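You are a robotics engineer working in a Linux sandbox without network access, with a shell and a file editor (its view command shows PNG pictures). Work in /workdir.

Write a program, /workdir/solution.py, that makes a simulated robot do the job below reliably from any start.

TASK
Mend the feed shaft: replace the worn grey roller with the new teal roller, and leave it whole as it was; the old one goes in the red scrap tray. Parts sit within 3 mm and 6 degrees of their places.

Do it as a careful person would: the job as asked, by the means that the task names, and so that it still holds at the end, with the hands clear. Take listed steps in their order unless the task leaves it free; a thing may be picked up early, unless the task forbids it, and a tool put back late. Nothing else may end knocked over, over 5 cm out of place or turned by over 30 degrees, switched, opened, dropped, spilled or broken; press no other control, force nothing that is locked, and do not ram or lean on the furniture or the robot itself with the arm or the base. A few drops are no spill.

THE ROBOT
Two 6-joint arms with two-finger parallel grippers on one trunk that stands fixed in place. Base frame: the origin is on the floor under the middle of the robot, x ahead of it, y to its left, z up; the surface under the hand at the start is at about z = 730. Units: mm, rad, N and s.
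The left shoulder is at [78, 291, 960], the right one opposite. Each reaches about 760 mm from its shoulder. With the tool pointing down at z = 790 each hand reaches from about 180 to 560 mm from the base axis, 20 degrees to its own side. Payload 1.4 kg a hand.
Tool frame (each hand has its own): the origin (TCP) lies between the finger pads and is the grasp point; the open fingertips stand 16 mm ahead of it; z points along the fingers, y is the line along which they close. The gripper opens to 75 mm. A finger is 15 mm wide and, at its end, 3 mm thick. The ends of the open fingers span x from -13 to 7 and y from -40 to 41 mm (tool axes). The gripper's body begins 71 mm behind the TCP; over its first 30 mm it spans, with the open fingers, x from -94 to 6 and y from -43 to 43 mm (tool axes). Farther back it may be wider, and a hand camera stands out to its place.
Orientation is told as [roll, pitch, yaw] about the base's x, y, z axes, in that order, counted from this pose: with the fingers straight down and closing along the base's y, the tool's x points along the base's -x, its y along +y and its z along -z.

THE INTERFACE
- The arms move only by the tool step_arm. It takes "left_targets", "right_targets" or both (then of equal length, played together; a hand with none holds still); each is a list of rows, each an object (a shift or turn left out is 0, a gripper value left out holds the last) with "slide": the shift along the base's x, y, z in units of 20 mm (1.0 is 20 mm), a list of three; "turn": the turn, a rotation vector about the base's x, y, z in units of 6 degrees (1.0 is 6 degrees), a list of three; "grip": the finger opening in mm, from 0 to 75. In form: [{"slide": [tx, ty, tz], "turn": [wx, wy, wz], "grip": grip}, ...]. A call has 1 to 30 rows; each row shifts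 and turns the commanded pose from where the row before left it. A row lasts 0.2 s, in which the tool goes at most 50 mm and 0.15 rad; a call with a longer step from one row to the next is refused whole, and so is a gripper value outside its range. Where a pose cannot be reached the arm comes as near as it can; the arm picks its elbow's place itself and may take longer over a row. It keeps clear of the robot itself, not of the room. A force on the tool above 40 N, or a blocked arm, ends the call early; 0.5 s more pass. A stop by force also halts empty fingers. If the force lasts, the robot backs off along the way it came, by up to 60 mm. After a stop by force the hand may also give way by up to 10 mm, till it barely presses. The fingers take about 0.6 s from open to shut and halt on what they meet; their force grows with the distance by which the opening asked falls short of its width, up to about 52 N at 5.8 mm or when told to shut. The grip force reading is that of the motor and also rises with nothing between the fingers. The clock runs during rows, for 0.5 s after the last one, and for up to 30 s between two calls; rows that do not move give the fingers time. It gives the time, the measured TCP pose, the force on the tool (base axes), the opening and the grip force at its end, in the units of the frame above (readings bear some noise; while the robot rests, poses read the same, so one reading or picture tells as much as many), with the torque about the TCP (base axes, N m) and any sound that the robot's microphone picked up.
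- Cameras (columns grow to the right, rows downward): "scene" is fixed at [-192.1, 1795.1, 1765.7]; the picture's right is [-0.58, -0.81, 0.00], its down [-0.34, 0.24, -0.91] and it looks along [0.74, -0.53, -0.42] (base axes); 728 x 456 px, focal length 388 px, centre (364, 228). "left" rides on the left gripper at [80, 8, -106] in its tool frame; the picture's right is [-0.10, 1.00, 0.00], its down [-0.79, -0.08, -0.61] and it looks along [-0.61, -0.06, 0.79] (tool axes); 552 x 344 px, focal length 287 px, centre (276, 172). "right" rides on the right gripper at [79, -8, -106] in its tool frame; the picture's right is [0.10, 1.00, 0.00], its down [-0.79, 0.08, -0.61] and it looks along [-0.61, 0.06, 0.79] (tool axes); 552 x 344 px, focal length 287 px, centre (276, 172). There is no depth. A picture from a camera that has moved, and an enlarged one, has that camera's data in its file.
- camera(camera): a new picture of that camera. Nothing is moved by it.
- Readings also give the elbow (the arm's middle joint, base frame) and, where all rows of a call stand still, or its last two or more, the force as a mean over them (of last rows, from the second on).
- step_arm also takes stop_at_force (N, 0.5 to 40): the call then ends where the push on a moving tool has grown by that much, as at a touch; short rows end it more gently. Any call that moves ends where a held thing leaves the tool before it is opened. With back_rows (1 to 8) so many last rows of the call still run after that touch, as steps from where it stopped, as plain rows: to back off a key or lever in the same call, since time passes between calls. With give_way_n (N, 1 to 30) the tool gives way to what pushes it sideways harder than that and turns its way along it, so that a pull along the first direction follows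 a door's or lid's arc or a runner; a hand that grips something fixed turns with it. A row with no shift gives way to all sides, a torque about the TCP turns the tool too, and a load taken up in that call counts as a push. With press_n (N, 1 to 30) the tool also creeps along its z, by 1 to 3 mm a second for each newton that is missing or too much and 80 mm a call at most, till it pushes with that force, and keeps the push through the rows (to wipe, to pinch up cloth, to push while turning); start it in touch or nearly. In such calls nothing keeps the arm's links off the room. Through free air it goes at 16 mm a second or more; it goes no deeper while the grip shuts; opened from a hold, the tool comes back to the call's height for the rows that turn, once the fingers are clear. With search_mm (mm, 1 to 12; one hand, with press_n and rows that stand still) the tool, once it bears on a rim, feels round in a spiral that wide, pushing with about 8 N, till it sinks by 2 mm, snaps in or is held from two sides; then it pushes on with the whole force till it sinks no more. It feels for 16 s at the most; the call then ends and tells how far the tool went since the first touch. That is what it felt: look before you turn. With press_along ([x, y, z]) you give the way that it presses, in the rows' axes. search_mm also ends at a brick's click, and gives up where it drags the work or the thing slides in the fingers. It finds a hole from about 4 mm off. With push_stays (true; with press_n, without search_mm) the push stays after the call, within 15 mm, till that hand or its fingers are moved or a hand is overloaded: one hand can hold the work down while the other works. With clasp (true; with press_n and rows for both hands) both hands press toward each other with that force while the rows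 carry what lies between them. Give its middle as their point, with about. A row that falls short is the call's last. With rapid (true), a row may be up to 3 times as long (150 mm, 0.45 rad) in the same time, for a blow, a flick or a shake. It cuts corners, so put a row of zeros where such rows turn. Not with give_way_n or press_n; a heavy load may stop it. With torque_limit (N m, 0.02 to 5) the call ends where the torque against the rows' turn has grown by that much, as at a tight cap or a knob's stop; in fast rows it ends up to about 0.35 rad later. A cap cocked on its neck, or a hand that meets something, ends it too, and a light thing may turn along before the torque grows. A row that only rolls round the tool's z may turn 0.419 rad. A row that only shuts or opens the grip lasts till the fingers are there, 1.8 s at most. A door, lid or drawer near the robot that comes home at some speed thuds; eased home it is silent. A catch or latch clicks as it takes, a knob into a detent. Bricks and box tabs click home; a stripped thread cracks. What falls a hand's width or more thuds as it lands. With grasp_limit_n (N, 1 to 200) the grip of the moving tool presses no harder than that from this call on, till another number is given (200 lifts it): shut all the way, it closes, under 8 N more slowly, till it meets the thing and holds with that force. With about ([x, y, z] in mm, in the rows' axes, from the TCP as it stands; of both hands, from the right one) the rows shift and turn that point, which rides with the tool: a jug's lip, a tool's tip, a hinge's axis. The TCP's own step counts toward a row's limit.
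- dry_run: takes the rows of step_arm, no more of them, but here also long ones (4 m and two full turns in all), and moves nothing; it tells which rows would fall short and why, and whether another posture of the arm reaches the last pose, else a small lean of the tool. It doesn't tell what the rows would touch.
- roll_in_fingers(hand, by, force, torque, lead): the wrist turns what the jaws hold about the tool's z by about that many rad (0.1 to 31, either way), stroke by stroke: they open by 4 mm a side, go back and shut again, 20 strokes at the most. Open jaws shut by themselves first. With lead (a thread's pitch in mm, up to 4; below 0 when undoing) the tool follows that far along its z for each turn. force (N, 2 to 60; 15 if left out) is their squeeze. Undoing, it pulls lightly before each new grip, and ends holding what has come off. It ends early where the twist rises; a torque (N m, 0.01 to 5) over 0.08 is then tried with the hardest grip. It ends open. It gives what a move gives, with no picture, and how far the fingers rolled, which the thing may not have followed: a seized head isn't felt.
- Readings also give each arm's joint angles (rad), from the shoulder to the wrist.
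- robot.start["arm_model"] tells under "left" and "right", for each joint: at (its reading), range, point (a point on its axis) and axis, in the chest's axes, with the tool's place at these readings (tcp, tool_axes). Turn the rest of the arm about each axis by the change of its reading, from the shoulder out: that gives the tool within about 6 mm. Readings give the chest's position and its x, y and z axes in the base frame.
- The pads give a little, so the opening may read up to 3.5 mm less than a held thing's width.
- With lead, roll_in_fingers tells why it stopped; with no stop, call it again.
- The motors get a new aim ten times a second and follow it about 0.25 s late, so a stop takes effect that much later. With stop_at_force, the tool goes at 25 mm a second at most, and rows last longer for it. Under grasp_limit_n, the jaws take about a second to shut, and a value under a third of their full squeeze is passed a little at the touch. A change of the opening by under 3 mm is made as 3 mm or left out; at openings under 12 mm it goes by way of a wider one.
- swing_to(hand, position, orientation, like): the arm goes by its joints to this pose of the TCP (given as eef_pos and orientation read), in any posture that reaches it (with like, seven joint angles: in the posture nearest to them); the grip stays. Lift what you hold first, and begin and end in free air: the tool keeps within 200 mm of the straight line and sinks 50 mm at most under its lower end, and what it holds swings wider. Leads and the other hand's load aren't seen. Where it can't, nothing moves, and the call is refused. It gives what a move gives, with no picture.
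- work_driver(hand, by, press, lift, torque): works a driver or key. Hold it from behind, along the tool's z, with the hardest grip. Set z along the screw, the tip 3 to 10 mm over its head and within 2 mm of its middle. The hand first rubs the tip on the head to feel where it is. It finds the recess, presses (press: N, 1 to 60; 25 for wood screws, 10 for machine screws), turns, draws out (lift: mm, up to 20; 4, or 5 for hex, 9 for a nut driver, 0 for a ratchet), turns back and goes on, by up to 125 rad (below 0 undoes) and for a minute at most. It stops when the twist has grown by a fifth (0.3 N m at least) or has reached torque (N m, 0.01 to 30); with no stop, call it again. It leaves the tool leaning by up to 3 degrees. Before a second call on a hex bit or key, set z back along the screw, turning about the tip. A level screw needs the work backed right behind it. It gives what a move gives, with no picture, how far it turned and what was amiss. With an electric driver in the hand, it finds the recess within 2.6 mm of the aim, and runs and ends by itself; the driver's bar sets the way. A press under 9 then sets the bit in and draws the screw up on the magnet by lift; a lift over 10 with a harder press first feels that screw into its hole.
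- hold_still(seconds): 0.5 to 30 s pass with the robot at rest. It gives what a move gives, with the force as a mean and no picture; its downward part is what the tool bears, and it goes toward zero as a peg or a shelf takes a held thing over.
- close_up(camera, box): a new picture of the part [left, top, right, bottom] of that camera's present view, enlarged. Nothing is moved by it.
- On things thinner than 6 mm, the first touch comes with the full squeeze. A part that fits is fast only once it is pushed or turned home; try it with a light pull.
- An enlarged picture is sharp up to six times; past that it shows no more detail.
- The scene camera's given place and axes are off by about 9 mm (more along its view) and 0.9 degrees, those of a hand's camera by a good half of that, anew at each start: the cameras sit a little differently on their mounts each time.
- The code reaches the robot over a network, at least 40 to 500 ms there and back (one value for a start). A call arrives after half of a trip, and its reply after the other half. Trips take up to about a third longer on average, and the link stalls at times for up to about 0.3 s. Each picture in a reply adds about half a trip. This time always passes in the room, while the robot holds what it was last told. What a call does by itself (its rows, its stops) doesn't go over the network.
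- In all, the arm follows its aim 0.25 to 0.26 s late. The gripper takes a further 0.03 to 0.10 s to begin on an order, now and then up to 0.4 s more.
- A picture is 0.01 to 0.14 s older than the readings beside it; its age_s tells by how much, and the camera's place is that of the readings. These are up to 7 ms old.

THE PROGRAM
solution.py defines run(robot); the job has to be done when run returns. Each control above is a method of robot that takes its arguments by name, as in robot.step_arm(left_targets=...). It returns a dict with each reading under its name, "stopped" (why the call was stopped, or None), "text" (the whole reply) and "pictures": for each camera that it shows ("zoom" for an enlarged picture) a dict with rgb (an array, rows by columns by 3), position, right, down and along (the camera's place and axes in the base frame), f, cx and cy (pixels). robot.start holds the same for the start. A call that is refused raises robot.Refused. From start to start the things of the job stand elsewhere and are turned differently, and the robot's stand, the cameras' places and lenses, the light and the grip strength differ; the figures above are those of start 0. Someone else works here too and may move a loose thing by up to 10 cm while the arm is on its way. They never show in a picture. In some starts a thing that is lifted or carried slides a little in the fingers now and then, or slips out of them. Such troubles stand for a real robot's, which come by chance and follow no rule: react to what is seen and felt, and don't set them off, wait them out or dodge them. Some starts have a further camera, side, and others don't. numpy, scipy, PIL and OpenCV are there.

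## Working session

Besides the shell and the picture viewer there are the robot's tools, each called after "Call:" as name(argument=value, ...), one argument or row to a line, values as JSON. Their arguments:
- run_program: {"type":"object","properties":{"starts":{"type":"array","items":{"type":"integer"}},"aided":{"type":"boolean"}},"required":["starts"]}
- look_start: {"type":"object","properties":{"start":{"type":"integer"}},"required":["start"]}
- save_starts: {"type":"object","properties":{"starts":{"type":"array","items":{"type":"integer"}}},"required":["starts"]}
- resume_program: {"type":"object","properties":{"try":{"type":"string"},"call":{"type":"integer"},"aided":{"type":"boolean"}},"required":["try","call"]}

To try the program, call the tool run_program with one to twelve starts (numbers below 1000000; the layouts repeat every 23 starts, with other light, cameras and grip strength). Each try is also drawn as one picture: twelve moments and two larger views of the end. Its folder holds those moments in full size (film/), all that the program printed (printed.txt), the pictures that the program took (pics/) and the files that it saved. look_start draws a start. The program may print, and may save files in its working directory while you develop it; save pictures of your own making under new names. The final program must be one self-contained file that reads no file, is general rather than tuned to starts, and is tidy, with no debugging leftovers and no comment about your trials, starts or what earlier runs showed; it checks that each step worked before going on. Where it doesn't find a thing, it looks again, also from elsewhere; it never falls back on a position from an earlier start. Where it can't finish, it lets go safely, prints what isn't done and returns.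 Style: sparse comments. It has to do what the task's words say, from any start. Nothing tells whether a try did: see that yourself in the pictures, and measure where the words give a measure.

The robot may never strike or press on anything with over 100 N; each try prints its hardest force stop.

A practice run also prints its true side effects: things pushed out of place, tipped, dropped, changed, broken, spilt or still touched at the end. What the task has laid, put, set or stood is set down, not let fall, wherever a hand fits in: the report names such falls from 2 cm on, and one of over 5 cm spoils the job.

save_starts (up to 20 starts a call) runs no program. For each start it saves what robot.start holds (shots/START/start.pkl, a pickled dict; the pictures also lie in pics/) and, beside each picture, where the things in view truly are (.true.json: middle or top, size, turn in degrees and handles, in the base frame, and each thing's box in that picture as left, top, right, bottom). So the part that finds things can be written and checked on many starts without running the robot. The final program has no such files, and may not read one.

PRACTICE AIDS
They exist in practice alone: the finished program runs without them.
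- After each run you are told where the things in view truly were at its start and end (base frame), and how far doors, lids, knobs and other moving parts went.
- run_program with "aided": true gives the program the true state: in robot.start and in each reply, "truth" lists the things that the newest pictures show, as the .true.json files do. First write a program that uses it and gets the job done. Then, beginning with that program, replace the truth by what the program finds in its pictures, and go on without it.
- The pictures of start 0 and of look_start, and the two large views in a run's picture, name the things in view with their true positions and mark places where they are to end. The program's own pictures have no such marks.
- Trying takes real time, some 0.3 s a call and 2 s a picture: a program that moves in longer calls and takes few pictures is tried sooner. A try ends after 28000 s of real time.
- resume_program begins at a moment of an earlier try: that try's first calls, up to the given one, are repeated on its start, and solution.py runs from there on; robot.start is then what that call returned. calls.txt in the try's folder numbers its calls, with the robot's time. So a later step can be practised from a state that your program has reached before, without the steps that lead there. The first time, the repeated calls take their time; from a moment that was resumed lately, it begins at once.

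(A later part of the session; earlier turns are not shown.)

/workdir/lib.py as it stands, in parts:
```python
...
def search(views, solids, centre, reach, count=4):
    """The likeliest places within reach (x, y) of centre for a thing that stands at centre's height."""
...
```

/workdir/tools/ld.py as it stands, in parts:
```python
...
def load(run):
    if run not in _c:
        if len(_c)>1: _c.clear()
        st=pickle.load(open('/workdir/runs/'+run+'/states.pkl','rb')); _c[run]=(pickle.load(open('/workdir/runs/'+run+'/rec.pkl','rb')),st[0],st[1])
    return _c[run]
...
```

Call:
run_program(
  starts=[99,100,102,103,105,106,107,108,109,110,111,112],
)

```text
start 99: the program ran to its end; ended at 618 s after 355 calls; force stops 0; side effects: none; picture: runs/058_start99/film.png
truly, at the start (base frame, mm): feed shaft stand middle [526.0, 65.0, 792.0], turned -85.0 degrees; new teal roller middle [446.0, -215.0, 754.0], turned 74.0 degrees; shaft spacer middle [526.0, 65.0, 798.0], turned -85.0 degrees; feed roller middle [526.0, 65.0, 819.0], turned -85.0 degrees; drive gear middle [526.0, 65.0, 839.0], turned -85.0 degrees; retaining cap middle [526.0, 65.0, 854.0], turned -85.0 degrees; worn grey roller middle [530.0, 65.0, 775.0], turned -85.0 degrees; scrap top [453.0, 281.0, 734.0], turned -117.0 degrees; roller board middle [457.0, -127.0, 734.0], turned -93.0 degrees; red scrap tray middle [453.0, 281.0, 746.0], turned -117.0 degrees
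truly, at the end (base frame, mm): feed shaft stand middle [526.0, 65.0, 792.0], turned -85.0 degrees; bronze bush middle [526.0, 65.0, 755.0], turned -83.0 degrees; new teal roller middle [530.0, 66.0, 775.0], turned -84.0 degrees; shaft spacer middle [526.0, 65.0, 798.0], turned -87.0 degrees; feed roller middle [527.0, 65.0, 819.0], turned -83.0 degrees; drive gear middle [526.0, 65.0, 839.0], turned -85.0 degrees; retaining cap middle [526.0, 65.0, 854.0], turned -81.0 degrees; worn grey roller middle [454.0, 283.0, 749.0], turned -69.0 degrees; scrap top [454.0, 280.0, 734.0], turned -117.0 degrees; red scrap tray middle [454.0, 280.0, 746.0], turned -117.0 degrees; roller board middle [456.0, -127.0, 734.0], turned -93.0 degrees
Done: the shaft is mended and the worn roller scrapped.

start 100: the program ran to its end; ended at 706 s after 432 calls; force stops 0; side effects: none; picture: runs/058_start100/film.png
truly, at the start (base frame, mm): feed shaft stand middle [479.0, 37.0, 792.0], turned -136.0 degrees; new teal roller middle [434.0, -271.0, 754.0], turned 71.0 degrees; shaft spacer middle [479.0, 37.0, 798.0], turned -136.0 degrees; feed roller middle [479.0, 37.0, 819.0], turned -136.0 degrees; drive gear middle [479.0, 37.0, 839.0], turned -136.0 degrees; retaining cap middle [479.0, 37.0, 854.0], turned -136.0 degrees; worn grey roller middle [481.0, 34.0, 775.0], turned -136.0 degrees; scrap top [546.0, 205.0, 734.0], turned -114.0 degrees; red scrap tray middle [546.0, 205.0, 746.0], turned -114.0 degrees; roller board middle [505.0, -227.0, 734.0], turned -105.0 degrees
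truly, at the end (base frame, mm): feed shaft stand middle [479.0, 37.0, 792.0], turned -135.0 degrees; bronze bush middle [480.0, 37.0, 755.0], turned -136.0 degrees; new teal roller middle [482.0, 33.0, 775.0], turned -138.0 degrees; shaft spacer middle [479.0, 36.0, 798.0], turned -141.0 degrees; feed roller middle [480.0, 37.0, 819.0], turned -135.0 degrees; drive gear middle [479.0, 36.0, 839.0], turned -137.0 degrees; retaining cap middle [479.0, 37.0, 854.0], turned -136.0 degrees; worn grey roller middle [556.0, 208.0, 749.0], turned -100.0 degrees; scrap top [552.0, 207.0, 734.0], turned -115.0 degrees; roller board middle [505.0, -227.0, 734.0], turned -105.0 degrees; red scrap tray middle [552.0, 207.0, 746.0], turned -115.0 degrees
Setback: the new teal roller isn't where it was
Done: the shaft is mended and the worn roller scrapped.

start 102: the program ran to its end; ended at 560 s after 352 calls; force stops 0; side effects: none; picture: runs/058_start102/film.png
truly, at the start (base frame, mm): feed shaft stand middle [547.0, 94.0, 792.0], turned -133.0 degrees; new teal roller middle [529.0, -225.0, 754.0], turned -28.0 degrees; shaft spacer middle [547.0, 94.0, 798.0], turned -133.0 degrees; feed roller middle [547.0, 94.0, 819.0], turned -133.0 degrees; drive gear middle [547.0, 94.0, 839.0], turned -133.0 degrees; retaining cap middle [547.0, 94.0, 854.0], turned -133.0 degrees; worn grey roller middle [549.0, 91.0, 775.0], turned -133.0 degrees; scrap top [498.0, 243.0, 734.0], turned -87.0 degrees; red scrap tray middle [498.0, 243.0, 746.0], turned -87.0 degrees; roller board middle [509.0, -136.0, 734.0], turned -82.0 degrees
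truly, at the end (base frame, mm): feed shaft stand middle [547.0, 95.0, 792.0], turned -131.0 degrees; bronze bush middle [546.0, 95.0, 755.0], turned -135.0 degrees; new teal roller middle [550.0, 93.0, 775.0], turned -131.0 degrees; shaft spacer middle [547.0, 95.0, 798.0], turned -138.0 degrees; feed roller middle [547.0, 95.0, 819.0], turned -131.0 degrees; drive gear middle [547.0, 95.0, 839.0], turned -131.0 degrees; retaining cap middle [547.0, 95.0, 854.0], turned -133.0 degrees; worn grey roller middle [501.0, 244.0, 749.0], turned -114.0 degrees; scrap top [500.0, 243.0, 734.0], turned -87.0 degrees; red scrap tray middle [500.0, 243.0, 746.0], turned -87.0 degrees; roller board middle [509.0, -136.0, 734.0], turned -82.0 degrees
Done: the shaft is mended and the worn roller scrapped.

start 103: the program ran to its end; ended at 586 s after 369 calls; force stops 0; side effects: none; picture: runs/058_start103/film.png
truly, at the start (base frame, mm): feed shaft stand middle [464.0, 1.0, 792.0], turned -98.0 degrees; new teal roller middle [399.0, -255.0, 754.0], turned -8.0 degrees; shaft spacer middle [464.0, 1.0, 798.0], turned -98.0 degrees; feed roller middle [464.0, 1.0, 819.0], turned -98.0 degrees; drive gear middle [464.0, 1.0, 839.0], turned -98.0 degrees; retaining cap middle [464.0, 1.0, 854.0], turned -98.0 degrees; worn grey roller middle [467.0, 0.0, 775.0], turned -98.0 degrees; scrap top [396.0, 152.0, 734.0], turned -112.0 degrees; red scrap tray middle [396.0, 152.0, 746.0], turned -112.0 degrees; roller board middle [383.0, -231.0, 734.0], turned -76.0 degrees; feed shaft leaflet middle [670.0, -49.0, 863.0], turned -83.0 degrees
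truly, at the end (base frame, mm): feed shaft stand middle [464.0, 1.0, 792.0], turned -98.0 degrees; new teal roller middle [468.0, 0.0, 775.0], turned -98.0 degrees; shaft spacer middle [464.0, 1.0, 798.0], turned -98.0 degrees; feed roller middle [464.0, 1.0, 819.0], turned -93.0 degrees; drive gear middle [464.0, 1.0, 839.0], turned -99.0 degrees; retaining cap middle [464.0, 1.0, 854.0], turned -95.0 degrees; worn grey roller middle [400.0, 153.0, 749.0], turned -92.0 degrees; scrap top [399.0, 151.0, 734.0], turned -112.0 degrees; roller board middle [383.0, -231.0, 734.0], turned -76.0 degrees; red scrap tray middle [399.0, 151.0, 746.0], turned -112.0 degrees
Done: the shaft is mended and the worn roller scrapped.

start 105: the program ran to its end; ended at 560 s after 356 calls; force stops 0; side effects: none; picture: runs/058_start105/film.png
truly, at the start (base frame, mm): feed shaft stand middle [440.0, 51.0, 792.0], turned -12.0 degrees; new teal roller middle [624.0, -154.0, 754.0], turned -153.0 degrees; shaft spacer middle [440.0, 51.0, 798.0], turned -12.0 degrees; feed roller middle [440.0, 51.0, 819.0], turned -12.0 degrees; drive gear middle [440.0, 51.0, 839.0], turned -12.0 degrees; retaining cap middle [440.0, 51.0, 854.0], turned -12.0 degrees; worn grey roller middle [441.0, 55.0, 775.0], turned -12.0 degrees; scrap top [285.0, 161.0, 734.0], turned -50.0 degrees; red scrap tray middle [285.0, 161.0, 746.0], turned -50.0 degrees
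truly, at the end (base frame, mm): feed shaft stand middle [440.0, 51.0, 792.0], turned -12.0 degrees; bronze bush middle [440.0, 52.0, 755.0], turned -12.0 degrees; new teal roller middle [441.0, 55.0, 775.0], turned -12.0 degrees; shaft spacer middle [440.0, 51.0, 798.0], turned -9.0 degrees; feed roller middle [440.0, 51.0, 819.0], turned -9.0 degrees; drive gear middle [440.0, 51.0, 839.0], turned -13.0 degrees; retaining cap middle [440.0, 51.0, 854.0], turned -11.0 degrees; worn grey roller middle [290.0, 170.0, 749.0], turned -73.0 degrees; scrap top [286.0, 159.0, 734.0], turned -50.0 degrees; red scrap tray middle [286.0, 159.0, 746.0], turned -50.0 degrees; roller board middle [601.0, -194.0, 734.0], turned -48.0 degrees
Done: the shaft is mended and the worn roller scrapped.

start 106: the program ran to its end; ended at 601 s after 335 calls; force stops 0; side effects: none; picture: runs/058_start106/film.png
truly, at the start (base frame, mm): feed shaft stand middle [473.0, 148.0, 792.0], turned -91.0 degrees; new teal roller middle [398.0, -24.0, 754.0], turned 161.0 degrees; shaft spacer middle [473.0, 148.0, 798.0], turned -91.0 degrees; feed roller middle [473.0, 148.0, 819.0], turned -91.0 degrees; drive gear middle [473.0, 148.0, 839.0], turned -91.0 degrees; retaining cap middle [473.0, 148.0, 854.0], turned -91.0 degrees; worn grey roller middle [476.0, 148.0, 775.0], turned -91.0 degrees; scrap top [422.0, 336.0, 734.0], turned -95.0 degrees; roller board middle [380.0, -96.0, 734.0], turned -73.0 degrees; red scrap tray middle [422.0, 336.0, 746.0], turned -95.0 degrees; feed shaft leaflet middle [665.0, 167.0, 863.0], turned -95.0 degrees
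truly, at the end (base frame, mm): feed shaft stand middle [473.0, 149.0, 792.0], turned -91.0 degrees; bronze bush middle [473.0, 148.0, 755.0], turned -90.0 degrees; new teal roller middle [477.0, 148.0, 775.0], turned -90.0 degrees; shaft spacer middle [473.0, 148.0, 798.0], turned -90.0 degrees; feed roller middle [473.0, 148.0, 819.0], turned -90.0 degrees; drive gear middle [473.0, 149.0, 839.0], turned -134.0 degrees; retaining cap middle [473.0, 149.0, 854.0], turned -95.0 degrees; worn grey roller middle [422.0, 339.0, 749.0], turned -63.0 degrees; scrap top [423.0, 336.0, 734.0], turned -95.0 degrees; red scrap tray middle [423.0, 336.0, 746.0], turned -95.0 degrees; roller board middle [381.0, -96.0, 734.0], turned -73.0 degrees
Done: the shaft is mended and the worn roller scrapped.

start 107: the program ran to its end; ended at 596 s after 351 calls; force stops 0; side effects: none; picture: runs/058_start107/film.png
truly, at the start (base frame, mm): feed shaft stand middle [470.0, 191.0, 792.0], turned -55.0 degrees; bronze bush middle [470.0, 191.0, 755.0], turned -55.0 degrees; new teal roller middle [450.0, -90.0, 754.0], turned 39.0 degrees; shaft spacer middle [470.0, 191.0, 798.0], turned -55.0 degrees; feed roller middle [470.0, 191.0, 819.0], turned -55.0 degrees; drive gear middle [470.0, 191.0, 839.0], turned -55.0 degrees; retaining cap middle [470.0, 191.0, 854.0], turned -55.0 degrees; worn grey roller middle [473.0, 193.0, 775.0], turned -55.0 degrees; scrap top [521.0, 351.0, 734.0], turned -72.0 degrees; roller board middle [502.0, -15.0, 734.0], turned -82.0 degrees; red scrap tray middle [521.0, 351.0, 746.0], turned -72.0 degrees
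truly, at the end (base frame, mm): feed shaft stand middle [470.0, 191.0, 792.0], turned -54.0 degrees; new teal roller middle [473.0, 193.0, 775.0], turned -56.0 degrees; shaft spacer middle [471.0, 192.0, 798.0], turned -67.0 degrees; feed roller middle [470.0, 192.0, 819.0], turned -54.0 degrees; drive gear middle [470.0, 191.0, 839.0], turned -54.0 degrees; retaining cap middle [470.0, 191.0, 854.0], turned -54.0 degrees; worn grey roller middle [521.0, 354.0, 749.0], turned 5.0 degrees; scrap top [523.0, 351.0, 734.0], turned -72.0 degrees; red scrap tray middle [523.0, 351.0, 746.0], turned -72.0 degrees
Done: the shaft is mended and the worn roller scrapped.

start 108: the program ran to its end; ended at 803 s after 390 calls; force stops 0; side effects: none; picture: runs/058_start108/film.png
truly, at the start (base frame, mm): feed shaft stand middle [472.0, -8.0, 792.0], turned -82.0 degrees; new teal roller middle [430.0, -259.0, 754.0], turned 179.0 degrees; shaft spacer middle [472.0, -8.0, 798.0], turned -82.0 degrees; feed roller middle [472.0, -8.0, 819.0], turned -82.0 degrees; drive gear middle [472.0, -8.0, 839.0], turned -82.0 degrees; retaining cap middle [472.0, -8.0, 854.0], turned -82.0 degrees; worn grey roller middle [476.0, -8.0, 775.0], turned -82.0 degrees; scrap top [457.0, 166.0, 734.0], turned -78.0 degrees; red scrap tray middle [457.0, 166.0, 746.0], turned -78.0 degrees; roller board middle [508.0, -277.0, 734.0], turned -78.0 degrees
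truly, at the end (base frame, mm): feed shaft stand middle [472.0, -8.0, 792.0], turned -82.0 degrees; bronze bush middle [472.0, -8.0, 755.0], turned -82.0 degrees; new teal roller middle [476.0, -7.0, 775.0], turned -78.0 degrees; shaft spacer middle [472.0, -8.0, 798.0], turned -90.0 degrees; feed roller middle [472.0, -8.0, 819.0], turned -86.0 degrees; drive gear middle [472.0, -8.0, 839.0], turned -81.0 degrees; retaining cap middle [472.0, -8.0, 854.0], turned -90.0 degrees; worn grey roller middle [457.0, 169.0, 749.0], turned -21.0 degrees; scrap top [459.0, 165.0, 734.0], turned -78.0 degrees; roller board middle [508.0, -277.0, 734.0], turned -78.0 degrees; red scrap tray middle [459.0, 165.0, 746.0], turned -78.0 degrees
Setback: the gear isn't where it was
Done: the shaft is mended and the worn roller scrapped.

start 109: the program ran to its end; ended at 588 s after 361 calls; force stops 0; side effects: none; picture: runs/058_start109/film.png
truly, at the start (base frame, mm): feed shaft stand middle [478.0, 63.0, 792.0], turned -108.0 degrees; new teal roller middle [393.0, -240.0, 754.0], turned -47.0 degrees; shaft spacer middle [478.0, 63.0, 798.0], turned -108.0 degrees; feed roller middle [478.0, 63.0, 819.0], turned -108.0 degrees; drive gear middle [478.0, 63.0, 839.0], turned -108.0 degrees; retaining cap middle [478.0, 63.0, 854.0], turned -108.0 degrees; worn grey roller middle [481.0, 62.0, 775.0], turned -108.0 degrees; scrap top [479.0, 259.0, 734.0], turned -87.0 degrees; roller board middle [408.0, -147.0, 734.0], turned -96.0 degrees; red scrap tray middle [479.0, 259.0, 746.0], turned -87.0 degrees
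truly, at the end (base frame, mm): feed shaft stand middle [478.0, 63.0, 792.0], turned -108.0 degrees; bronze bush middle [478.0, 62.0, 755.0], turned -107.0 degrees; new teal roller middle [481.0, 61.0, 775.0], turned -110.0 degrees; shaft spacer middle [478.0, 63.0, 798.0], turned -111.0 degrees; feed roller middle [478.0, 63.0, 819.0], turned -111.0 degrees; drive gear middle [478.0, 62.0, 839.0], turned -109.0 degrees; retaining cap middle [478.0, 63.0, 854.0], turned -109.0 degrees; worn grey roller middle [482.0, 263.0, 749.0], turned -74.0 degrees; scrap top [481.0, 259.0, 734.0], turned -87.0 degrees; red scrap tray middle [481.0, 259.0, 746.0], turned -87.0 degrees; roller board middle [408.0, -147.0, 734.0], turned -96.0 degrees
Done: the shaft is mended and the worn roller scrapped.

start 110: the program ran to its end; ended at 695 s after 349 calls; force stops 0; side effects: none; picture: runs/058_start110/film.png
truly, at the start (base frame, mm): feed shaft stand middle [434.0, 35.0, 792.0], turned -86.0 degrees; new teal roller middle [400.0, -174.0, 754.0], turned -173.0 degrees; feed roller middle [434.0, 35.0, 819.0], turned -86.0 degrees; drive gear middle [434.0, 35.0, 839.0], turned -86.0 degrees; worn grey roller middle [438.0, 35.0, 775.0], turned -86.0 degrees; scrap top [613.0, 128.0, 734.0], turned -145.0 degrees; roller board middle [336.0, -150.0, 734.0], turned -148.0 degrees; red scrap tray middle [613.0, 128.0, 746.0], turned -145.0 degrees; feed shaft leaflet middle [615.0, -269.0, 863.0], turned -130.0 degrees
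truly, at the end (base frame, mm): feed shaft stand middle [436.0, 36.0, 792.0], turned -85.0 degrees; bronze bush middle [436.0, 36.0, 755.0], turned -87.0 degrees; new teal roller middle [439.0, 37.0, 775.0], turned -83.0 degrees; shaft spacer middle [436.0, 36.0, 798.0], turned -81.0 degrees; feed roller middle [436.0, 36.0, 819.0], turned -83.0 degrees; drive gear middle [436.0, 36.0, 839.0], turned -86.0 degrees; retaining cap middle [436.0, 36.0, 854.0], turned -86.0 degrees; worn grey roller middle [622.0, 128.0, 749.0], turned -94.0 degrees; scrap top [616.0, 127.0, 734.0], turned -145.0 degrees; roller board middle [336.0, -150.0, 734.0], turned -148.0 degrees; feed shaft leaflet middle [615.0, -269.0, 863.0], turned -130.0 degrees
Done: the shaft is mended and the worn roller scrapped.

start 111: the program ran to its end; ended at 534 s after 353 calls; force stops 0; side effects: none; picture: runs/058_start111/film.png
truly, at the start (base frame, mm): feed shaft stand middle [478.0, 106.0, 792.0], turned -153.0 degrees; new teal roller middle [494.0, -103.0, 754.0], turned -151.0 degrees; feed roller middle [478.0, 106.0, 819.0], turned -153.0 degrees; drive gear middle [478.0, 106.0, 839.0], turned -153.0 degrees; retaining cap middle [478.0, 106.0, 854.0], turned -153.0 degrees; worn grey roller middle [480.0, 103.0, 775.0], turned -153.0 degrees; scrap top [579.0, 323.0, 734.0], turned -67.0 degrees; red scrap tray middle [579.0, 323.0, 746.0], turned -67.0 degrees; roller board middle [533.0, -147.0, 734.0], turned -102.0 degrees
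truly, at the end (base frame, mm): feed shaft stand middle [478.0, 107.0, 792.0], turned -153.0 degrees; bronze bush middle [478.0, 106.0, 755.0], turned -153.0 degrees; new teal roller middle [480.0, 103.0, 775.0], turned -153.0 degrees; shaft spacer middle [479.0, 106.0, 798.0], turned -120.0 degrees; feed roller middle [479.0, 106.0, 819.0], turned -153.0 degrees; drive gear middle [479.0, 106.0, 839.0], turned -154.0 degrees; retaining cap middle [478.0, 107.0, 854.0], turned -152.0 degrees; worn grey roller middle [581.0, 322.0, 749.0], turned -107.0 degrees; scrap top [580.0, 323.0, 734.0], turned -67.0 degrees; red scrap tray middle [580.0, 323.0, 746.0], turned -67.0 degrees; roller board middle [534.0, -147.0, 734.0], turned -102.0 degrees
Setback: the spacer isn't where it was
Done: the shaft is mended and the worn roller scrapped.

start 112: the program ran to its end; ended at 561 s after 349 calls; force stops 0; side effects: none; picture: runs/058_start112/film.png
truly, at the start (base frame, mm): feed shaft stand middle [436.0, 214.0, 792.0], turned -95.0 degrees; new teal roller middle [545.0, -151.0, 754.0], turned -41.0 degrees; shaft spacer middle [436.0, 214.0, 798.0], turned -95.0 degrees; feed roller middle [436.0, 214.0, 819.0], turned -95.0 degrees; drive gear middle [436.0, 214.0, 839.0], turned -95.0 degrees; retaining cap middle [436.0, 214.0, 854.0], turned -95.0 degrees; worn grey roller middle [440.0, 214.0, 775.0], turned -95.0 degrees; scrap top [412.0, 361.0, 734.0], turned -86.0 degrees; red scrap tray middle [412.0, 361.0, 746.0], turned -86.0 degrees; roller board middle [460.0, -125.0, 734.0], turned -78.0 degrees
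truly, at the end (base frame, mm): feed shaft stand middle [436.0, 214.0, 792.0], turned -95.0 degrees; bronze bush middle [437.0, 214.0, 755.0], turned -96.0 degrees; new teal roller middle [441.0, 214.0, 775.0], turned -95.0 degrees; shaft spacer middle [437.0, 214.0, 798.0], turned -96.0 degrees; feed roller middle [437.0, 214.0, 819.0], turned -96.0 degrees; drive gear middle [437.0, 214.0, 839.0], turned -96.0 degrees; retaining cap middle [436.0, 214.0, 854.0], turned -96.0 degrees; worn grey roller middle [416.0, 360.0, 749.0], turned -69.0 degrees; scrap top [414.0, 361.0, 734.0], turned -87.0 degrees; red scrap tray middle [414.0, 361.0, 746.0], turned -87.0 degrees; roller board middle [460.0, -125.0, 734.0], turned -78.0 degrees
Done: the shaft is mended and the worn roller scrapped.
```

```bash
cd /workdir; ls runs/058_start106; ls runs/058_start106/pics | wc -l; ls runs/058_start106/pics | grep png | tr '\n' ' '; sed -n 1,5p runs/058_start106/calls.txt | cut -c1-300
```

```text
calls.txt
film
film.png
pics
printed.txt
solution.py
190
000_left.png 000_right.png 000_scene.png 000_side.png 003_left.png 006_left.png 009_left.png 012_right.png 015_right.png 018_right.png 022_zoom.png 025_zoom.png 027_zoom.png 030_zoom.png 032_zoom.png 036_zoom.png 039_zoom.png 041_zoom.png 044_zoom.png 047_zoom.png 049_zoom.png 055_zoom.png 064_zoom.png 087_zoom.png 093_zoom.png 097_zoom.png 106_zoom.png 112_zoom.png 113_zoom.png 116_zoom.png 128_zoom.png 134_zoom.png 137_zoom.png 149_zoom.png 154_zoom.png 157_left.png 160_zoom.png 170_zoom.png 172_zoom.png 179_left.png 183_zoom.png 189_zoom.png 194_zoom.png 196_zoom.png 198_zoom.png 199_zoom.png 202_zoom.png 203_zoom.png 212_zoom.png 216_zoom.png 223_zoom.png 227_zoom.png 229_zoom.png 231_zoom.png 232_zoom.png 235_zoom.png 236_zoom.png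 242_zoom.png 247_zoom.png 253_zoom.png 257_zoom.png 259_zoom.png 262_zoom.png 263_zoom.png 266_zoom.png 267_zoom.png 272_zoom.png 275_zoom.png 279_zoom.png 282_zoom.png 283_zoom.png 289_zoom.png 294_zoom.png 296_zoom.png 298_zoom.png 299_zoom.png 302_zoom.png 303_zoom.png 309_zoom.png 314_zoom.png 320_zoom.png 324_zoom.png 326_zoom.png 328_zoom.png 329_zoom.png 333_zoom.png 334_zoom.png 337_zoom.png 338_zoom.png 346_zoom.png 347_zoom.png 359_zoom.png 362_zoom.png 365_zoom.png 367_left.png 1 3.4 s step_arm
2 5.0 s step_arm
3 5.2 s camera
4 7.6 s step_arm
5 7.9 s camera
```

View /workdir/runs/058_start106/film.png

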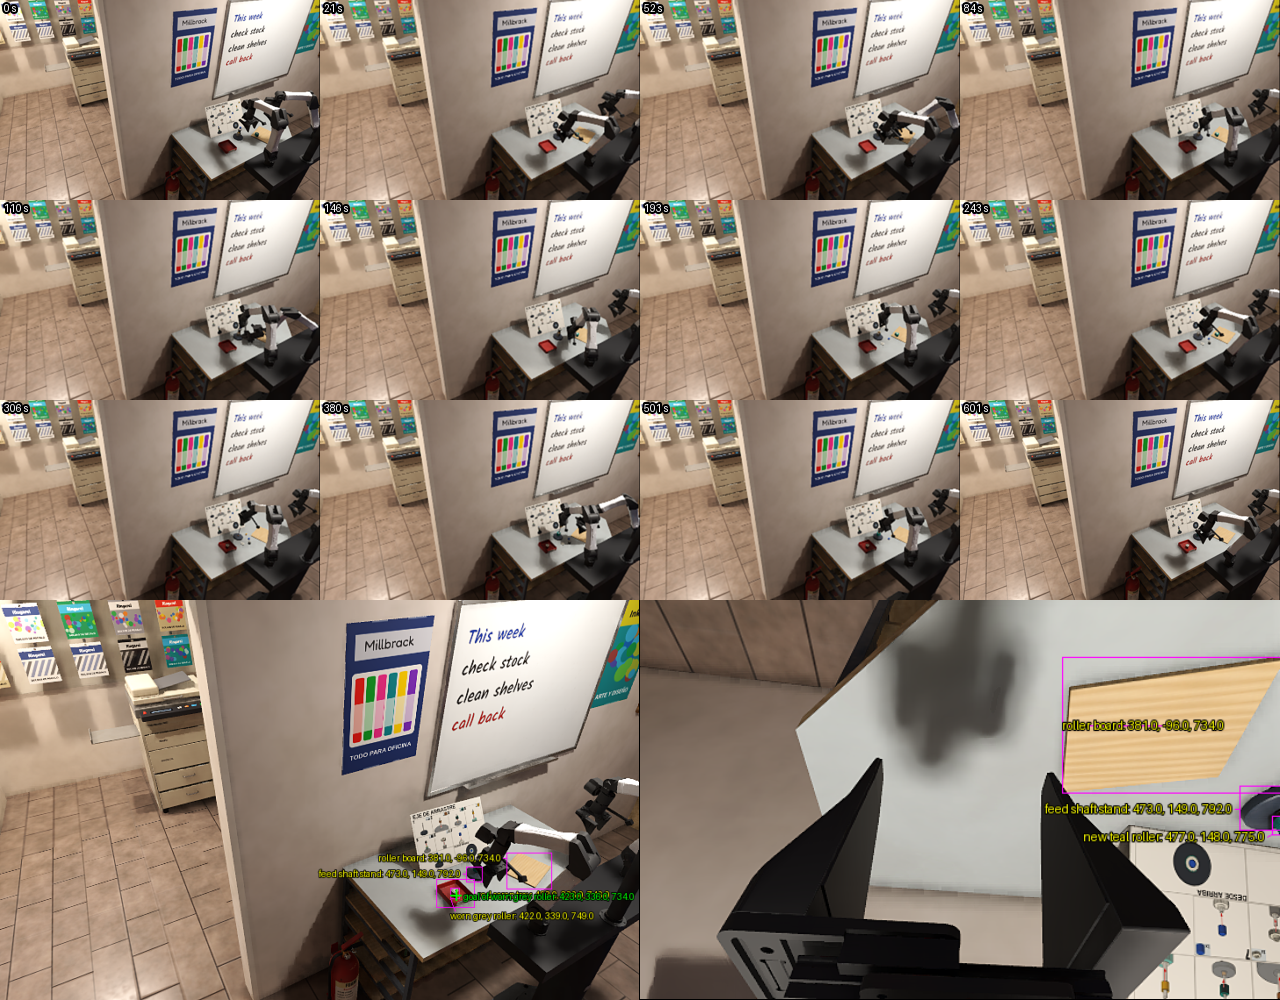

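```bash
cd /workdir; python3 - <<'EOF'
import cv2,numpy as np
ns=[113,283,289,296,302,309,324,333,337,346,347,359]
ims=[]
for n in ns:
    im=cv2.imread('runs/058_start106/pics/%03d_zoom.png'%n); im=(255*(im/255.)**.75).astype('u1'); im=im[:,90:-90].copy(); cv2.putText(im,str(n),(3,16),0,.6,(0,255,255),2); ims.append(im)
cv2.imwrite('v/a.png',np.vstack([np.hstack(ims[i:i+4]) for i in (0,4,8)]))
EOF
sed -n 268,335p runs/058_start106/calls.txt | tr '\n' ';'
```

```text
268 497.5 s step_arm;269 501.1 s step_arm;270 503.9 s step_arm;271 504.2 s close_up;272 505.8 s step_arm;273 507.0 s step_arm;274 508.6 s step_arm;275 510.2 s step_arm;276 512.0 s step_arm;277 512.3 s close_up;278 516.1 s step_arm;279 517.5 s step_arm;280 521.1 s step_arm;281 521.4 s close_up;282 523.6 s step_arm;283 524.0 s close_up;284 525.5 s step_arm;285 525.9 s close_up;286 526.3 s close_up;287 527.5 s step_arm;288 529.1 s step_arm;289 529.4 s close_up;290 529.9 s close_up;291 531.2 s step_arm;292 532.8 s step_arm;293 533.1 s close_up;294 533.5 s close_up;295 535.6 s step_arm;296 537.2 s step_arm;297 538.8 s step_arm;298 540.2 s step_arm;299 541.6 s step_arm;300 543.2 s step_arm;301 545.0 s step_arm;302 545.3 s close_up;303 545.8 s close_up;304 548.0 s step_arm;305 549.8 s step_arm;306 551.6 s step_arm;307 553.4 s step_arm;308 555.2 s step_arm;309 557.0 s step_arm;310 560.2 s step_arm;311 562.0 s step_arm;312 563.6 s step_arm;313 565.6 s step_arm;314 565.9 s close_up;315 569.4 s step_arm;316 571.8 s step_arm;317 572.1 s close_up;318 576.2 s step_arm;319 579.2 s step_arm;320 579.5 s close_up;321 583.2 s step_arm;322 583.5 s camera;323 584.9 s step_arm;324 586.5 s step_arm;325 587.7 s step_arm;326 589.1 s step_arm;327 590.3 s step_arm;328 591.7 s step_arm;329 592.9 s step_arm;330 594.3 s step_arm;331 595.5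 s step_arm;332 596.9 s step_arm;333 598.1 s step_arm;334 599.5 s step_arm;335 600.9 s step_arm;
```

View /workdir/v/a.png

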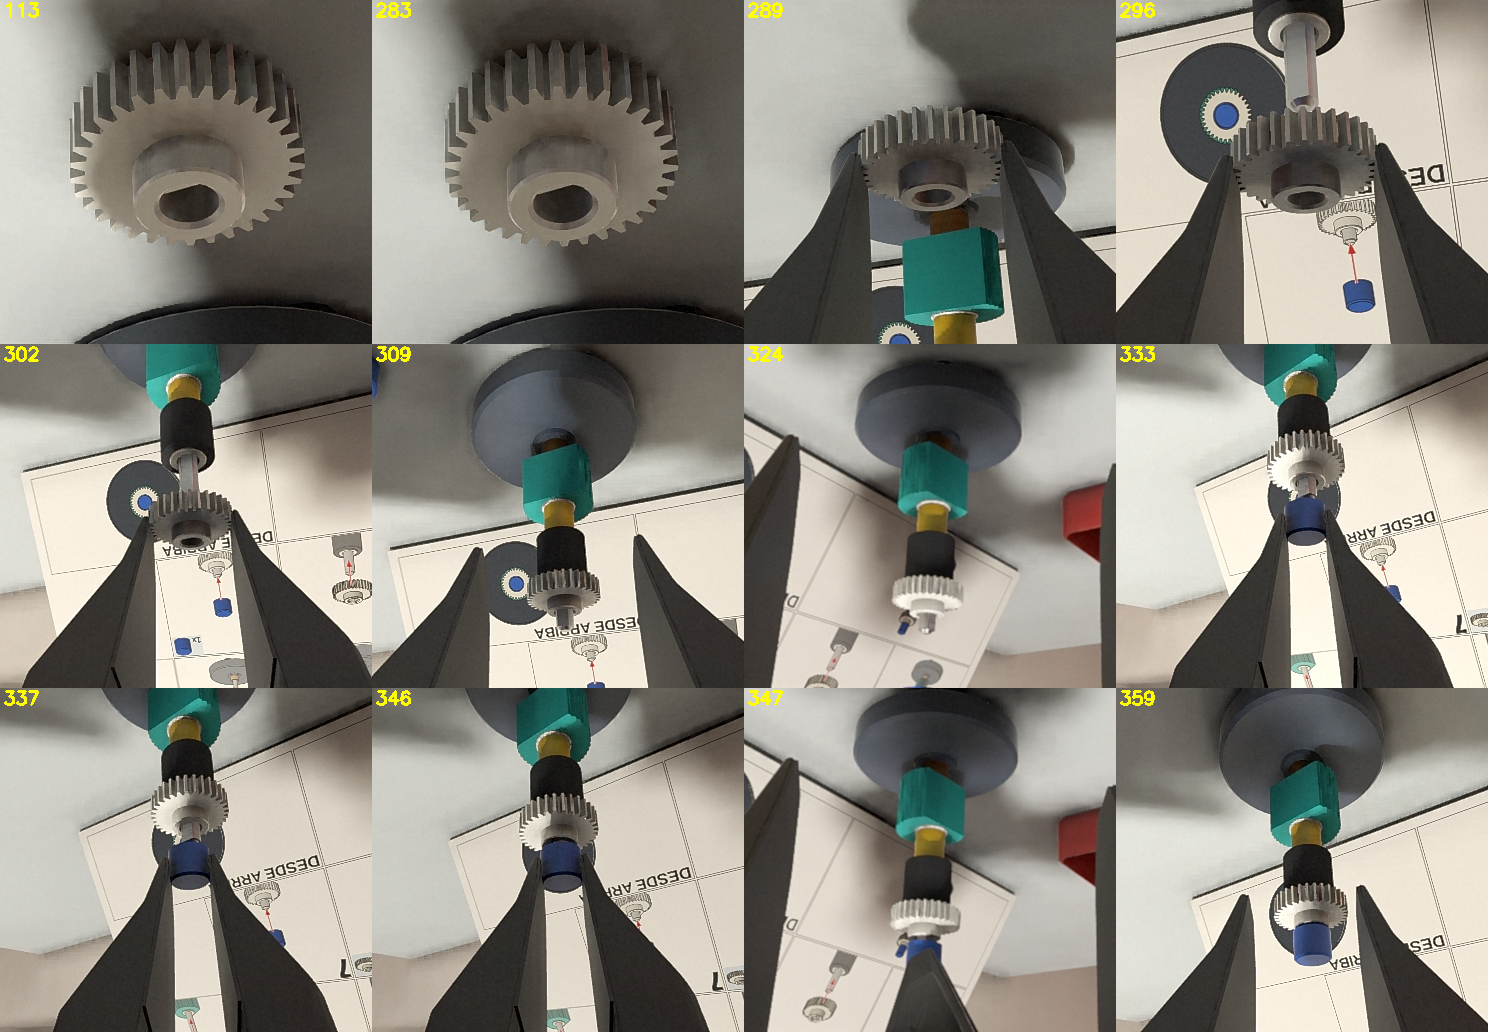

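```bash
cd /workdir; cat > solution.py <<'EOF'
def run(robot):
    r = robot.camera(camera="left")
    print([(t["name"][-6:], t.get("centre"), t.get("yaw"), t.get("tilt")) for t in r["truth"] if any(k in t["name"] for k in ("gear", "cap", "teal", "feed roller"))])
EOF
```

```text
(no output)
```

Call:
resume_program(
  try="058_start106",
  call=294,
  aided=true,
)

```text
start 106: the program ran to its end; ended at 534 s after 1 calls; force stops 0; side effects: fs cap is still touched; picture: runs/059_start106/film.png
truly, at the start (base frame, mm): feed shaft stand middle [473.0, 148.0, 792.0], turned -91.0 degrees; new teal roller middle [398.0, -24.0, 754.0], turned 161.0 degrees; shaft spacer middle [473.0, 148.0, 798.0], turned -91.0 degrees; feed roller middle [473.0, 148.0, 819.0], turned -91.0 degrees; drive gear middle [473.0, 148.0, 839.0], turned -91.0 degrees; retaining cap middle [473.0, 148.0, 854.0], turned -91.0 degrees; worn grey roller middle [476.0, 148.0, 775.0], turned -91.0 degrees; scrap top [422.0, 336.0, 734.0], turned -95.0 degrees; roller board middle [380.0, -96.0, 734.0], turned -73.0 degrees; red scrap tray middle [422.0, 336.0, 746.0], turned -95.0 degrees; feed shaft leaflet middle [665.0, 167.0, 863.0], turned -95.0 degrees
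truly, at the end (base frame, mm): feed shaft stand middle [473.0, 149.0, 792.0], turned -91.0 degrees; bronze bush middle [473.0, 149.0, 755.0], turned -90.0 degrees; new teal roller middle [477.0, 149.0, 775.0], turned -90.0 degrees; shaft spacer middle [473.0, 149.0, 798.0], turned -93.0 degrees; feed roller middle [473.0, 149.0, 819.0], turned -89.0 degrees; drive gear middle [473.0, 149.0, 839.0], turned -91.0 degrees; retaining cap middle [472.0, 147.0, 864.0], turned -93.0 degrees; worn grey roller middle [422.0, 339.0, 749.0], turned -63.0 degrees; scrap top [423.0, 336.0, 734.0], turned -95.0 degrees; roller board middle [381.0, -96.0, 734.0], turned -73.0 degrees; feed shaft leaflet middle [665.0, 167.0, 863.0], turned -95.0 degrees; red scrap tray middle [423.0, 336.0, 746.0], turned -95.0 degrees
[('roller', [477.0, 149.0, 775.0], -90.0, 0), ('roller', [473.0, 149.0, 819.0], -89.0, 0), ('e gear', [473.0, 149.0, 839.0], -91.0, 0), ('ng cap', [472.0, 147.0, 864.0], -93.0, 0)]
```

Call:
resume_program(
  try="058_start106",
  call=303,
  aided=true,
)

```text
start 106: the program ran to its end; ended at 547 s after 1 calls; force stops 0; side effects: fs cap is still touched; picture: runs/060_start106/film.png
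truly, at the start (base frame, mm): feed shaft stand middle [473.0, 148.0, 792.0], turned -91.0 degrees; new teal roller middle [398.0, -24.0, 754.0], turned 161.0 degrees; shaft spacer middle [473.0, 148.0, 798.0], turned -91.0 degrees; feed roller middle [473.0, 148.0, 819.0], turned -91.0 degrees; drive gear middle [473.0, 148.0, 839.0], turned -91.0 degrees; retaining cap middle [473.0, 148.0, 854.0], turned -91.0 degrees; worn grey roller middle [476.0, 148.0, 775.0], turned -91.0 degrees; scrap top [422.0, 336.0, 734.0], turned -95.0 degrees; roller board middle [380.0, -96.0, 734.0], turned -73.0 degrees; red scrap tray middle [422.0, 336.0, 746.0], turned -95.0 degrees; feed shaft leaflet middle [665.0, 167.0, 863.0], turned -95.0 degrees
truly, at the end (base frame, mm): feed shaft stand middle [473.0, 149.0, 792.0], turned -91.0 degrees; bronze bush middle [473.0, 149.0, 755.0], turned -90.0 degrees; new teal roller middle [477.0, 149.0, 775.0], turned -90.0 degrees; shaft spacer middle [473.0, 149.0, 798.0], turned -93.0 degrees; feed roller middle [473.0, 149.0, 819.0], turned -89.0 degrees; drive gear middle [473.0, 149.0, 839.0], turned -91.0 degrees; retaining cap middle [473.0, 149.0, 856.0], turned -93.0 degrees; worn grey roller middle [422.0, 339.0, 749.0], turned -63.0 degrees; scrap top [423.0, 336.0, 734.0], turned -95.0 degrees; roller board middle [381.0, -96.0, 734.0], turned -73.0 degrees; feed shaft leaflet middle [665.0, 167.0, 863.0], turned -95.0 degrees; red scrap tray middle [423.0, 336.0, 746.0], turned -95.0 degrees
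[('roller', [477.0, 149.0, 775.0], -90.0, 0), ('roller', [473.0, 149.0, 819.0], -89.0, 0), ('e gear', [473.0, 149.0, 839.0], -91.0, 0), ('ng cap', [473.0, 149.0, 856.0], -93.0, 0)]
```

Call:
resume_program(
  try="058_start106",
  call=308,
  aided=true,
)

```text
start 106: the program ran to its end; ended at 556 s after 1 calls; force stops 0; side effects: fs cap is still touched; picture: runs/061_start106/film.png
truly, at the start (base frame, mm): feed shaft stand middle [473.0, 148.0, 792.0], turned -91.0 degrees; new teal roller middle [398.0, -24.0, 754.0], turned 161.0 degrees; shaft spacer middle [473.0, 148.0, 798.0], turned -91.0 degrees; feed roller middle [473.0, 148.0, 819.0], turned -91.0 degrees; drive gear middle [473.0, 148.0, 839.0], turned -91.0 degrees; retaining cap middle [473.0, 148.0, 854.0], turned -91.0 degrees; worn grey roller middle [476.0, 148.0, 775.0], turned -91.0 degrees; scrap top [422.0, 336.0, 734.0], turned -95.0 degrees; roller board middle [380.0, -96.0, 734.0], turned -73.0 degrees; red scrap tray middle [422.0, 336.0, 746.0], turned -95.0 degrees; feed shaft leaflet middle [665.0, 167.0, 863.0], turned -95.0 degrees
truly, at the end (base frame, mm): feed shaft stand middle [473.0, 149.0, 792.0], turned -91.0 degrees; bronze bush middle [473.0, 148.0, 755.0], turned -90.0 degrees; new teal roller middle [477.0, 148.0, 775.0], turned -90.0 degrees; shaft spacer middle [473.0, 148.0, 798.0], turned -90.0 degrees; feed roller middle [473.0, 148.0, 819.0], turned -90.0 degrees; drive gear middle [473.0, 149.0, 839.0], turned -134.0 degrees; retaining cap middle [473.0, 149.0, 855.0], turned -93.0 degrees; worn grey roller middle [422.0, 339.0, 749.0], turned -63.0 degrees; scrap top [423.0, 336.0, 734.0], turned -95.0 degrees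; roller board middle [381.0, -96.0, 734.0], turned -73.0 degrees; feed shaft leaflet middle [665.0, 167.0, 863.0], turned -95.0 degrees; red scrap tray middle [423.0, 336.0, 746.0], turned -95.0 degrees
[('roller', [477.0, 148.0, 775.0], -90.0, 0), ('roller', [473.0, 148.0, 819.0], -90.0, 0), ('e gear', [473.0, 149.0, 839.0], -134.0, 0), ('ng cap', [473.0, 149.0, 855.0], -93.0, 0)]
```

Call:
resume_program(
  try="058_start106",
  call=309,
  aided=true,
)

```text
start 106: the program ran to its end; ended at 558 s after 1 calls; force stops 0; side effects: fs cap is still touched; picture: runs/062_start106/film.png
truly, at the start (base frame, mm): feed shaft stand middle [473.0, 148.0, 792.0], turned -91.0 degrees; new teal roller middle [398.0, -24.0, 754.0], turned 161.0 degrees; shaft spacer middle [473.0, 148.0, 798.0], turned -91.0 degrees; feed roller middle [473.0, 148.0, 819.0], turned -91.0 degrees; drive gear middle [473.0, 148.0, 839.0], turned -91.0 degrees; retaining cap middle [473.0, 148.0, 854.0], turned -91.0 degrees; worn grey roller middle [476.0, 148.0, 775.0], turned -91.0 degrees; scrap top [422.0, 336.0, 734.0], turned -95.0 degrees; roller board middle [380.0, -96.0, 734.0], turned -73.0 degrees; red scrap tray middle [422.0, 336.0, 746.0], turned -95.0 degrees; feed shaft leaflet middle [665.0, 167.0, 863.0], turned -95.0 degrees
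truly, at the end (base frame, mm): feed shaft stand middle [473.0, 149.0, 792.0], turned -91.0 degrees; bronze bush middle [473.0, 148.0, 755.0], turned -90.0 degrees; new teal roller middle [477.0, 148.0, 775.0], turned -90.0 degrees; shaft spacer middle [473.0, 148.0, 798.0], turned -90.0 degrees; feed roller middle [473.0, 148.0, 819.0], turned -90.0 degrees; drive gear middle [473.0, 149.0, 839.0], turned -134.0 degrees; retaining cap middle [473.0, 149.0, 854.0], turned -94.0 degrees; worn grey roller middle [422.0, 339.0, 749.0], turned -63.0 degrees; scrap top [423.0, 336.0, 734.0], turned -95.0 degrees; roller board middle [381.0, -96.0, 734.0], turned -73.0 degrees; feed shaft leaflet middle [665.0, 167.0, 863.0], turned -95.0 degrees; red scrap tray middle [423.0, 336.0, 746.0], turned -95.0 degrees
[('roller', [477.0, 148.0, 775.0], -90.0, 0), ('roller', [473.0, 148.0, 819.0], -90.0, 0), ('e gear', [473.0, 149.0, 839.0], -134.0, 0), ('ng cap', [473.0, 149.0, 854.0], -94.0, 1)]
```

Call:
resume_program(
  try="058_start106",
  call=304,
  aided=true,
)

```text
start 106: the program ran to its end; ended at 549 s after 1 calls; force stops 0; side effects: fs cap is still touched; picture: runs/063_start106/film.png
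truly, at the start (base frame, mm): feed shaft stand middle [473.0, 148.0, 792.0], turned -91.0 degrees; new teal roller middle [398.0, -24.0, 754.0], turned 161.0 degrees; shaft spacer middle [473.0, 148.0, 798.0], turned -91.0 degrees; feed roller middle [473.0, 148.0, 819.0], turned -91.0 degrees; drive gear middle [473.0, 148.0, 839.0], turned -91.0 degrees; retaining cap middle [473.0, 148.0, 854.0], turned -91.0 degrees; worn grey roller middle [476.0, 148.0, 775.0], turned -91.0 degrees; scrap top [422.0, 336.0, 734.0], turned -95.0 degrees; roller board middle [380.0, -96.0, 734.0], turned -73.0 degrees; red scrap tray middle [422.0, 336.0, 746.0], turned -95.0 degrees; feed shaft leaflet middle [665.0, 167.0, 863.0], turned -95.0 degrees
truly, at the end (base frame, mm): feed shaft stand middle [473.0, 149.0, 792.0], turned -91.0 degrees; bronze bush middle [473.0, 149.0, 755.0], turned -90.0 degrees; new teal roller middle [477.0, 149.0, 775.0], turned -90.0 degrees; shaft spacer middle [473.0, 149.0, 798.0], turned -93.0 degrees; feed roller middle [473.0, 149.0, 819.0], turned -89.0 degrees; drive gear middle [473.0, 149.0, 839.0], turned -91.0 degrees; retaining cap middle [473.0, 149.0, 855.0], turned -93.0 degrees; worn grey roller middle [422.0, 339.0, 749.0], turned -63.0 degrees; scrap top [423.0, 336.0, 734.0], turned -95.0 degrees; roller board middle [381.0, -96.0, 734.0], turned -73.0 degrees; feed shaft leaflet middle [665.0, 167.0, 863.0], turned -95.0 degrees; red scrap tray middle [423.0, 336.0, 746.0], turned -95.0 degrees
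[('roller', [477.0, 149.0, 775.0], -90.0, 0), ('roller', [473.0, 149.0, 819.0], -89.0, 0), ('e gear', [473.0, 149.0, 839.0], -91.0, 0), ('ng cap', [473.0, 149.0, 855.0], -93.0, 0)]
```

```bash
cd /workdir; cat > /tmp/t6.py <<'EOF'
import pickle,glob,sys,os,re,numpy as np
rows=[]
for d in sorted(glob.glob('/workdir/runs/0[45]*_*')):
    if not os.path.exists(d+'/rec.pkl') or not os.path.exists(d+'/printed.txt'): continue
    txt=open(d+'/printed.txt').read(); m=re.search(r'\[(\d+)\] push_cap',txt)
    if not m or 'ease_on' not in txt: continue
    n0=int(m.group(1)); log=pickle.load(open(d+'/rec.pkl','rb'))
    if not any('truth' in r for _,_,r in log[1:5]): continue
    out=[]
    for n in range(n0-9,min(n0+10,len(log))):
        nm,k,r=log[n]
        if nm!='step_arm': continue
        T={t['name']:t for t in r.get('truth',[])}
        if 'drive gear' in T and 'retaining cap' in T: out.append(('|' if n==n0+1 else '')+'%d:%d'%(T['retaining cap']['centre'][2]-854,T['drive gear']['yaw']))
    y=[int(o.split(':')[1]) for o in out]
    if y: rows.append((max(y)-min(y),d[-12:],' '.join(out)))
print(len(rows),[r[0] for r in rows])
for r in sorted(rows)[-8:]: print(*r)
EOF
python3 /tmp/t6.py
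```

```text
48 [0, 4, 1, 1, 0, 0, 0, 0, 0, 0, 2, 2, 0, 0, 2, 1, 0, 0, 0, 0, 0, 0, 2, 0, 0, 0, 0, 5, 0, 1, 0, 0, 0, 0, 0, 0, 0, 0, 0, 1, 0, 0, 0, 0, 2, 0, 0, 1]
1 055_start160 11:13 9:13 6:13 5:14 3:14 1:14 |1:14 1:14 0:14 0:14 0:14 0:14 0:14 0:14
2 /051_start71 10:-51 6:-52 5:-53 4:-53 3:-53 2:-53 |1:-53 1:-53 1:-53 1:-53 0:-53 0:-53 0:-53 0:-53 0:-53
2 /051_start74 11:-99 9:-99 7:-99 4:-99 4:-99 2:-99 |1:-101 1:-101 1:-101 0:-101 0:-101 0:-101 0:-101 0:-101
2 /055_start91 9:13 7:13 6:13 5:13 3:13 1:13 |1:13 1:13 1:11 0:11 0:11 0:11 0:11 0:11
2 /057_start90 9:-87 7:-87 6:-87 5:-89 5:-89 1:-89 |1:-89 1:-89 0:-89 0:-89 0:-89 0:-89 0:-89 0:-89
2 055_start137 15:11 11:11 6:11 5:11 2:10 1:10 |1:9 1:9 0:9 0:10 0:10 0:10 0:10 0:10
4 /051_start57 7:-98 6:-98 6:-98 5:-98 5:-98 2:-98 |1:-98 1:-98 1:-102 1:-102 1:-102 1:-102 1:-102 1:-102 1:-102
5 /056_start45 14:12 10:12 8:12 6:12 5:12 2:12 |1:17 1:17 1:17 0:17 0:17 0:17 0:17 0:17
```

```bash
cd /workdir; cat > solution.py <<'EOF'
def run(robot):
    s = robot.start
    print([s[k] for k in ("left_eef_pos", "left_orientation", "left_ft_force", "left_finger_gap")], s.get("heard"))
    r = robot.camera(camera="right")
    import numpy as np
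    for side in ("right", "left"):
        p = robot.camera(camera=side)["pictures"][side]
        d = np.array([473, 149, 845.]) - p["position"]
        u = p["cx"] + p["f"] * (d @ p["right"]) / (d @ p["along"]); v = p["cy"] + p["f"] * (d @ p["down"]) / (d @ p["along"])
        k = 1 if side == "right" else 1.8
        robot.close_up(camera=side, box=[int(u - 55 * k), int(v - 35 * k), int(u + 55 * k), int(v + 35 * k)])
    print([(t["name"][-6:], t.get("centre"), t.get("yaw"), t.get("tilt")) for t in r["truth"] if any(k in t["name"] for k in ("gear", "cap"))])
EOF
```

```text
(no output)
```

Call:
resume_program(
  try="058_start106",
  call=306,
  aided=true,
)

```text
start 106: the program ran to its end; ended at 554 s after 5 calls; force stops 0; side effects: fs cap is still touched; picture: runs/064_start106/film.png
truly, at the start (base frame, mm): feed shaft stand middle [473.0, 148.0, 792.0], turned -91.0 degrees; new teal roller middle [398.0, -24.0, 754.0], turned 161.0 degrees; shaft spacer middle [473.0, 148.0, 798.0], turned -91.0 degrees; feed roller middle [473.0, 148.0, 819.0], turned -91.0 degrees; drive gear middle [473.0, 148.0, 839.0], turned -91.0 degrees; retaining cap middle [473.0, 148.0, 854.0], turned -91.0 degrees; worn grey roller middle [476.0, 148.0, 775.0], turned -91.0 degrees; scrap top [422.0, 336.0, 734.0], turned -95.0 degrees; roller board middle [380.0, -96.0, 734.0], turned -73.0 degrees; red scrap tray middle [422.0, 336.0, 746.0], turned -95.0 degrees; feed shaft leaflet middle [665.0, 167.0, 863.0], turned -95.0 degrees
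truly, at the end (base frame, mm): feed shaft stand middle [473.0, 149.0, 792.0], turned -91.0 degrees; bronze bush middle [473.0, 149.0, 755.0], turned -90.0 degrees; new teal roller middle [477.0, 149.0, 775.0], turned -90.0 degrees; shaft spacer middle [473.0, 149.0, 798.0], turned -93.0 degrees; feed roller middle [473.0, 149.0, 819.0], turned -89.0 degrees; drive gear middle [473.0, 149.0, 839.0], turned -91.0 degrees; retaining cap middle [473.0, 149.0, 855.0], turned -93.0 degrees; worn grey roller middle [422.0, 339.0, 749.0], turned -63.0 degrees; scrap top [423.0, 336.0, 734.0], turned -95.0 degrees; roller board middle [381.0, -96.0, 734.0], turned -73.0 degrees; feed shaft leaflet middle [665.0, 167.0, 863.0], turned -95.0 degrees; red scrap tray middle [423.0, 336.0, 746.0], turned -95.0 degrees
[[469.3, 153.5, 861.7], [0.044, -0.478, -0.607], [-4.4, 1.6, 22.1], 15.8] None
[('e gear', [473.0, 149.0, 839.0], -91.0, 0), ('ng cap', [473.0, 149.0, 855.0], -93.0, 0)]
```

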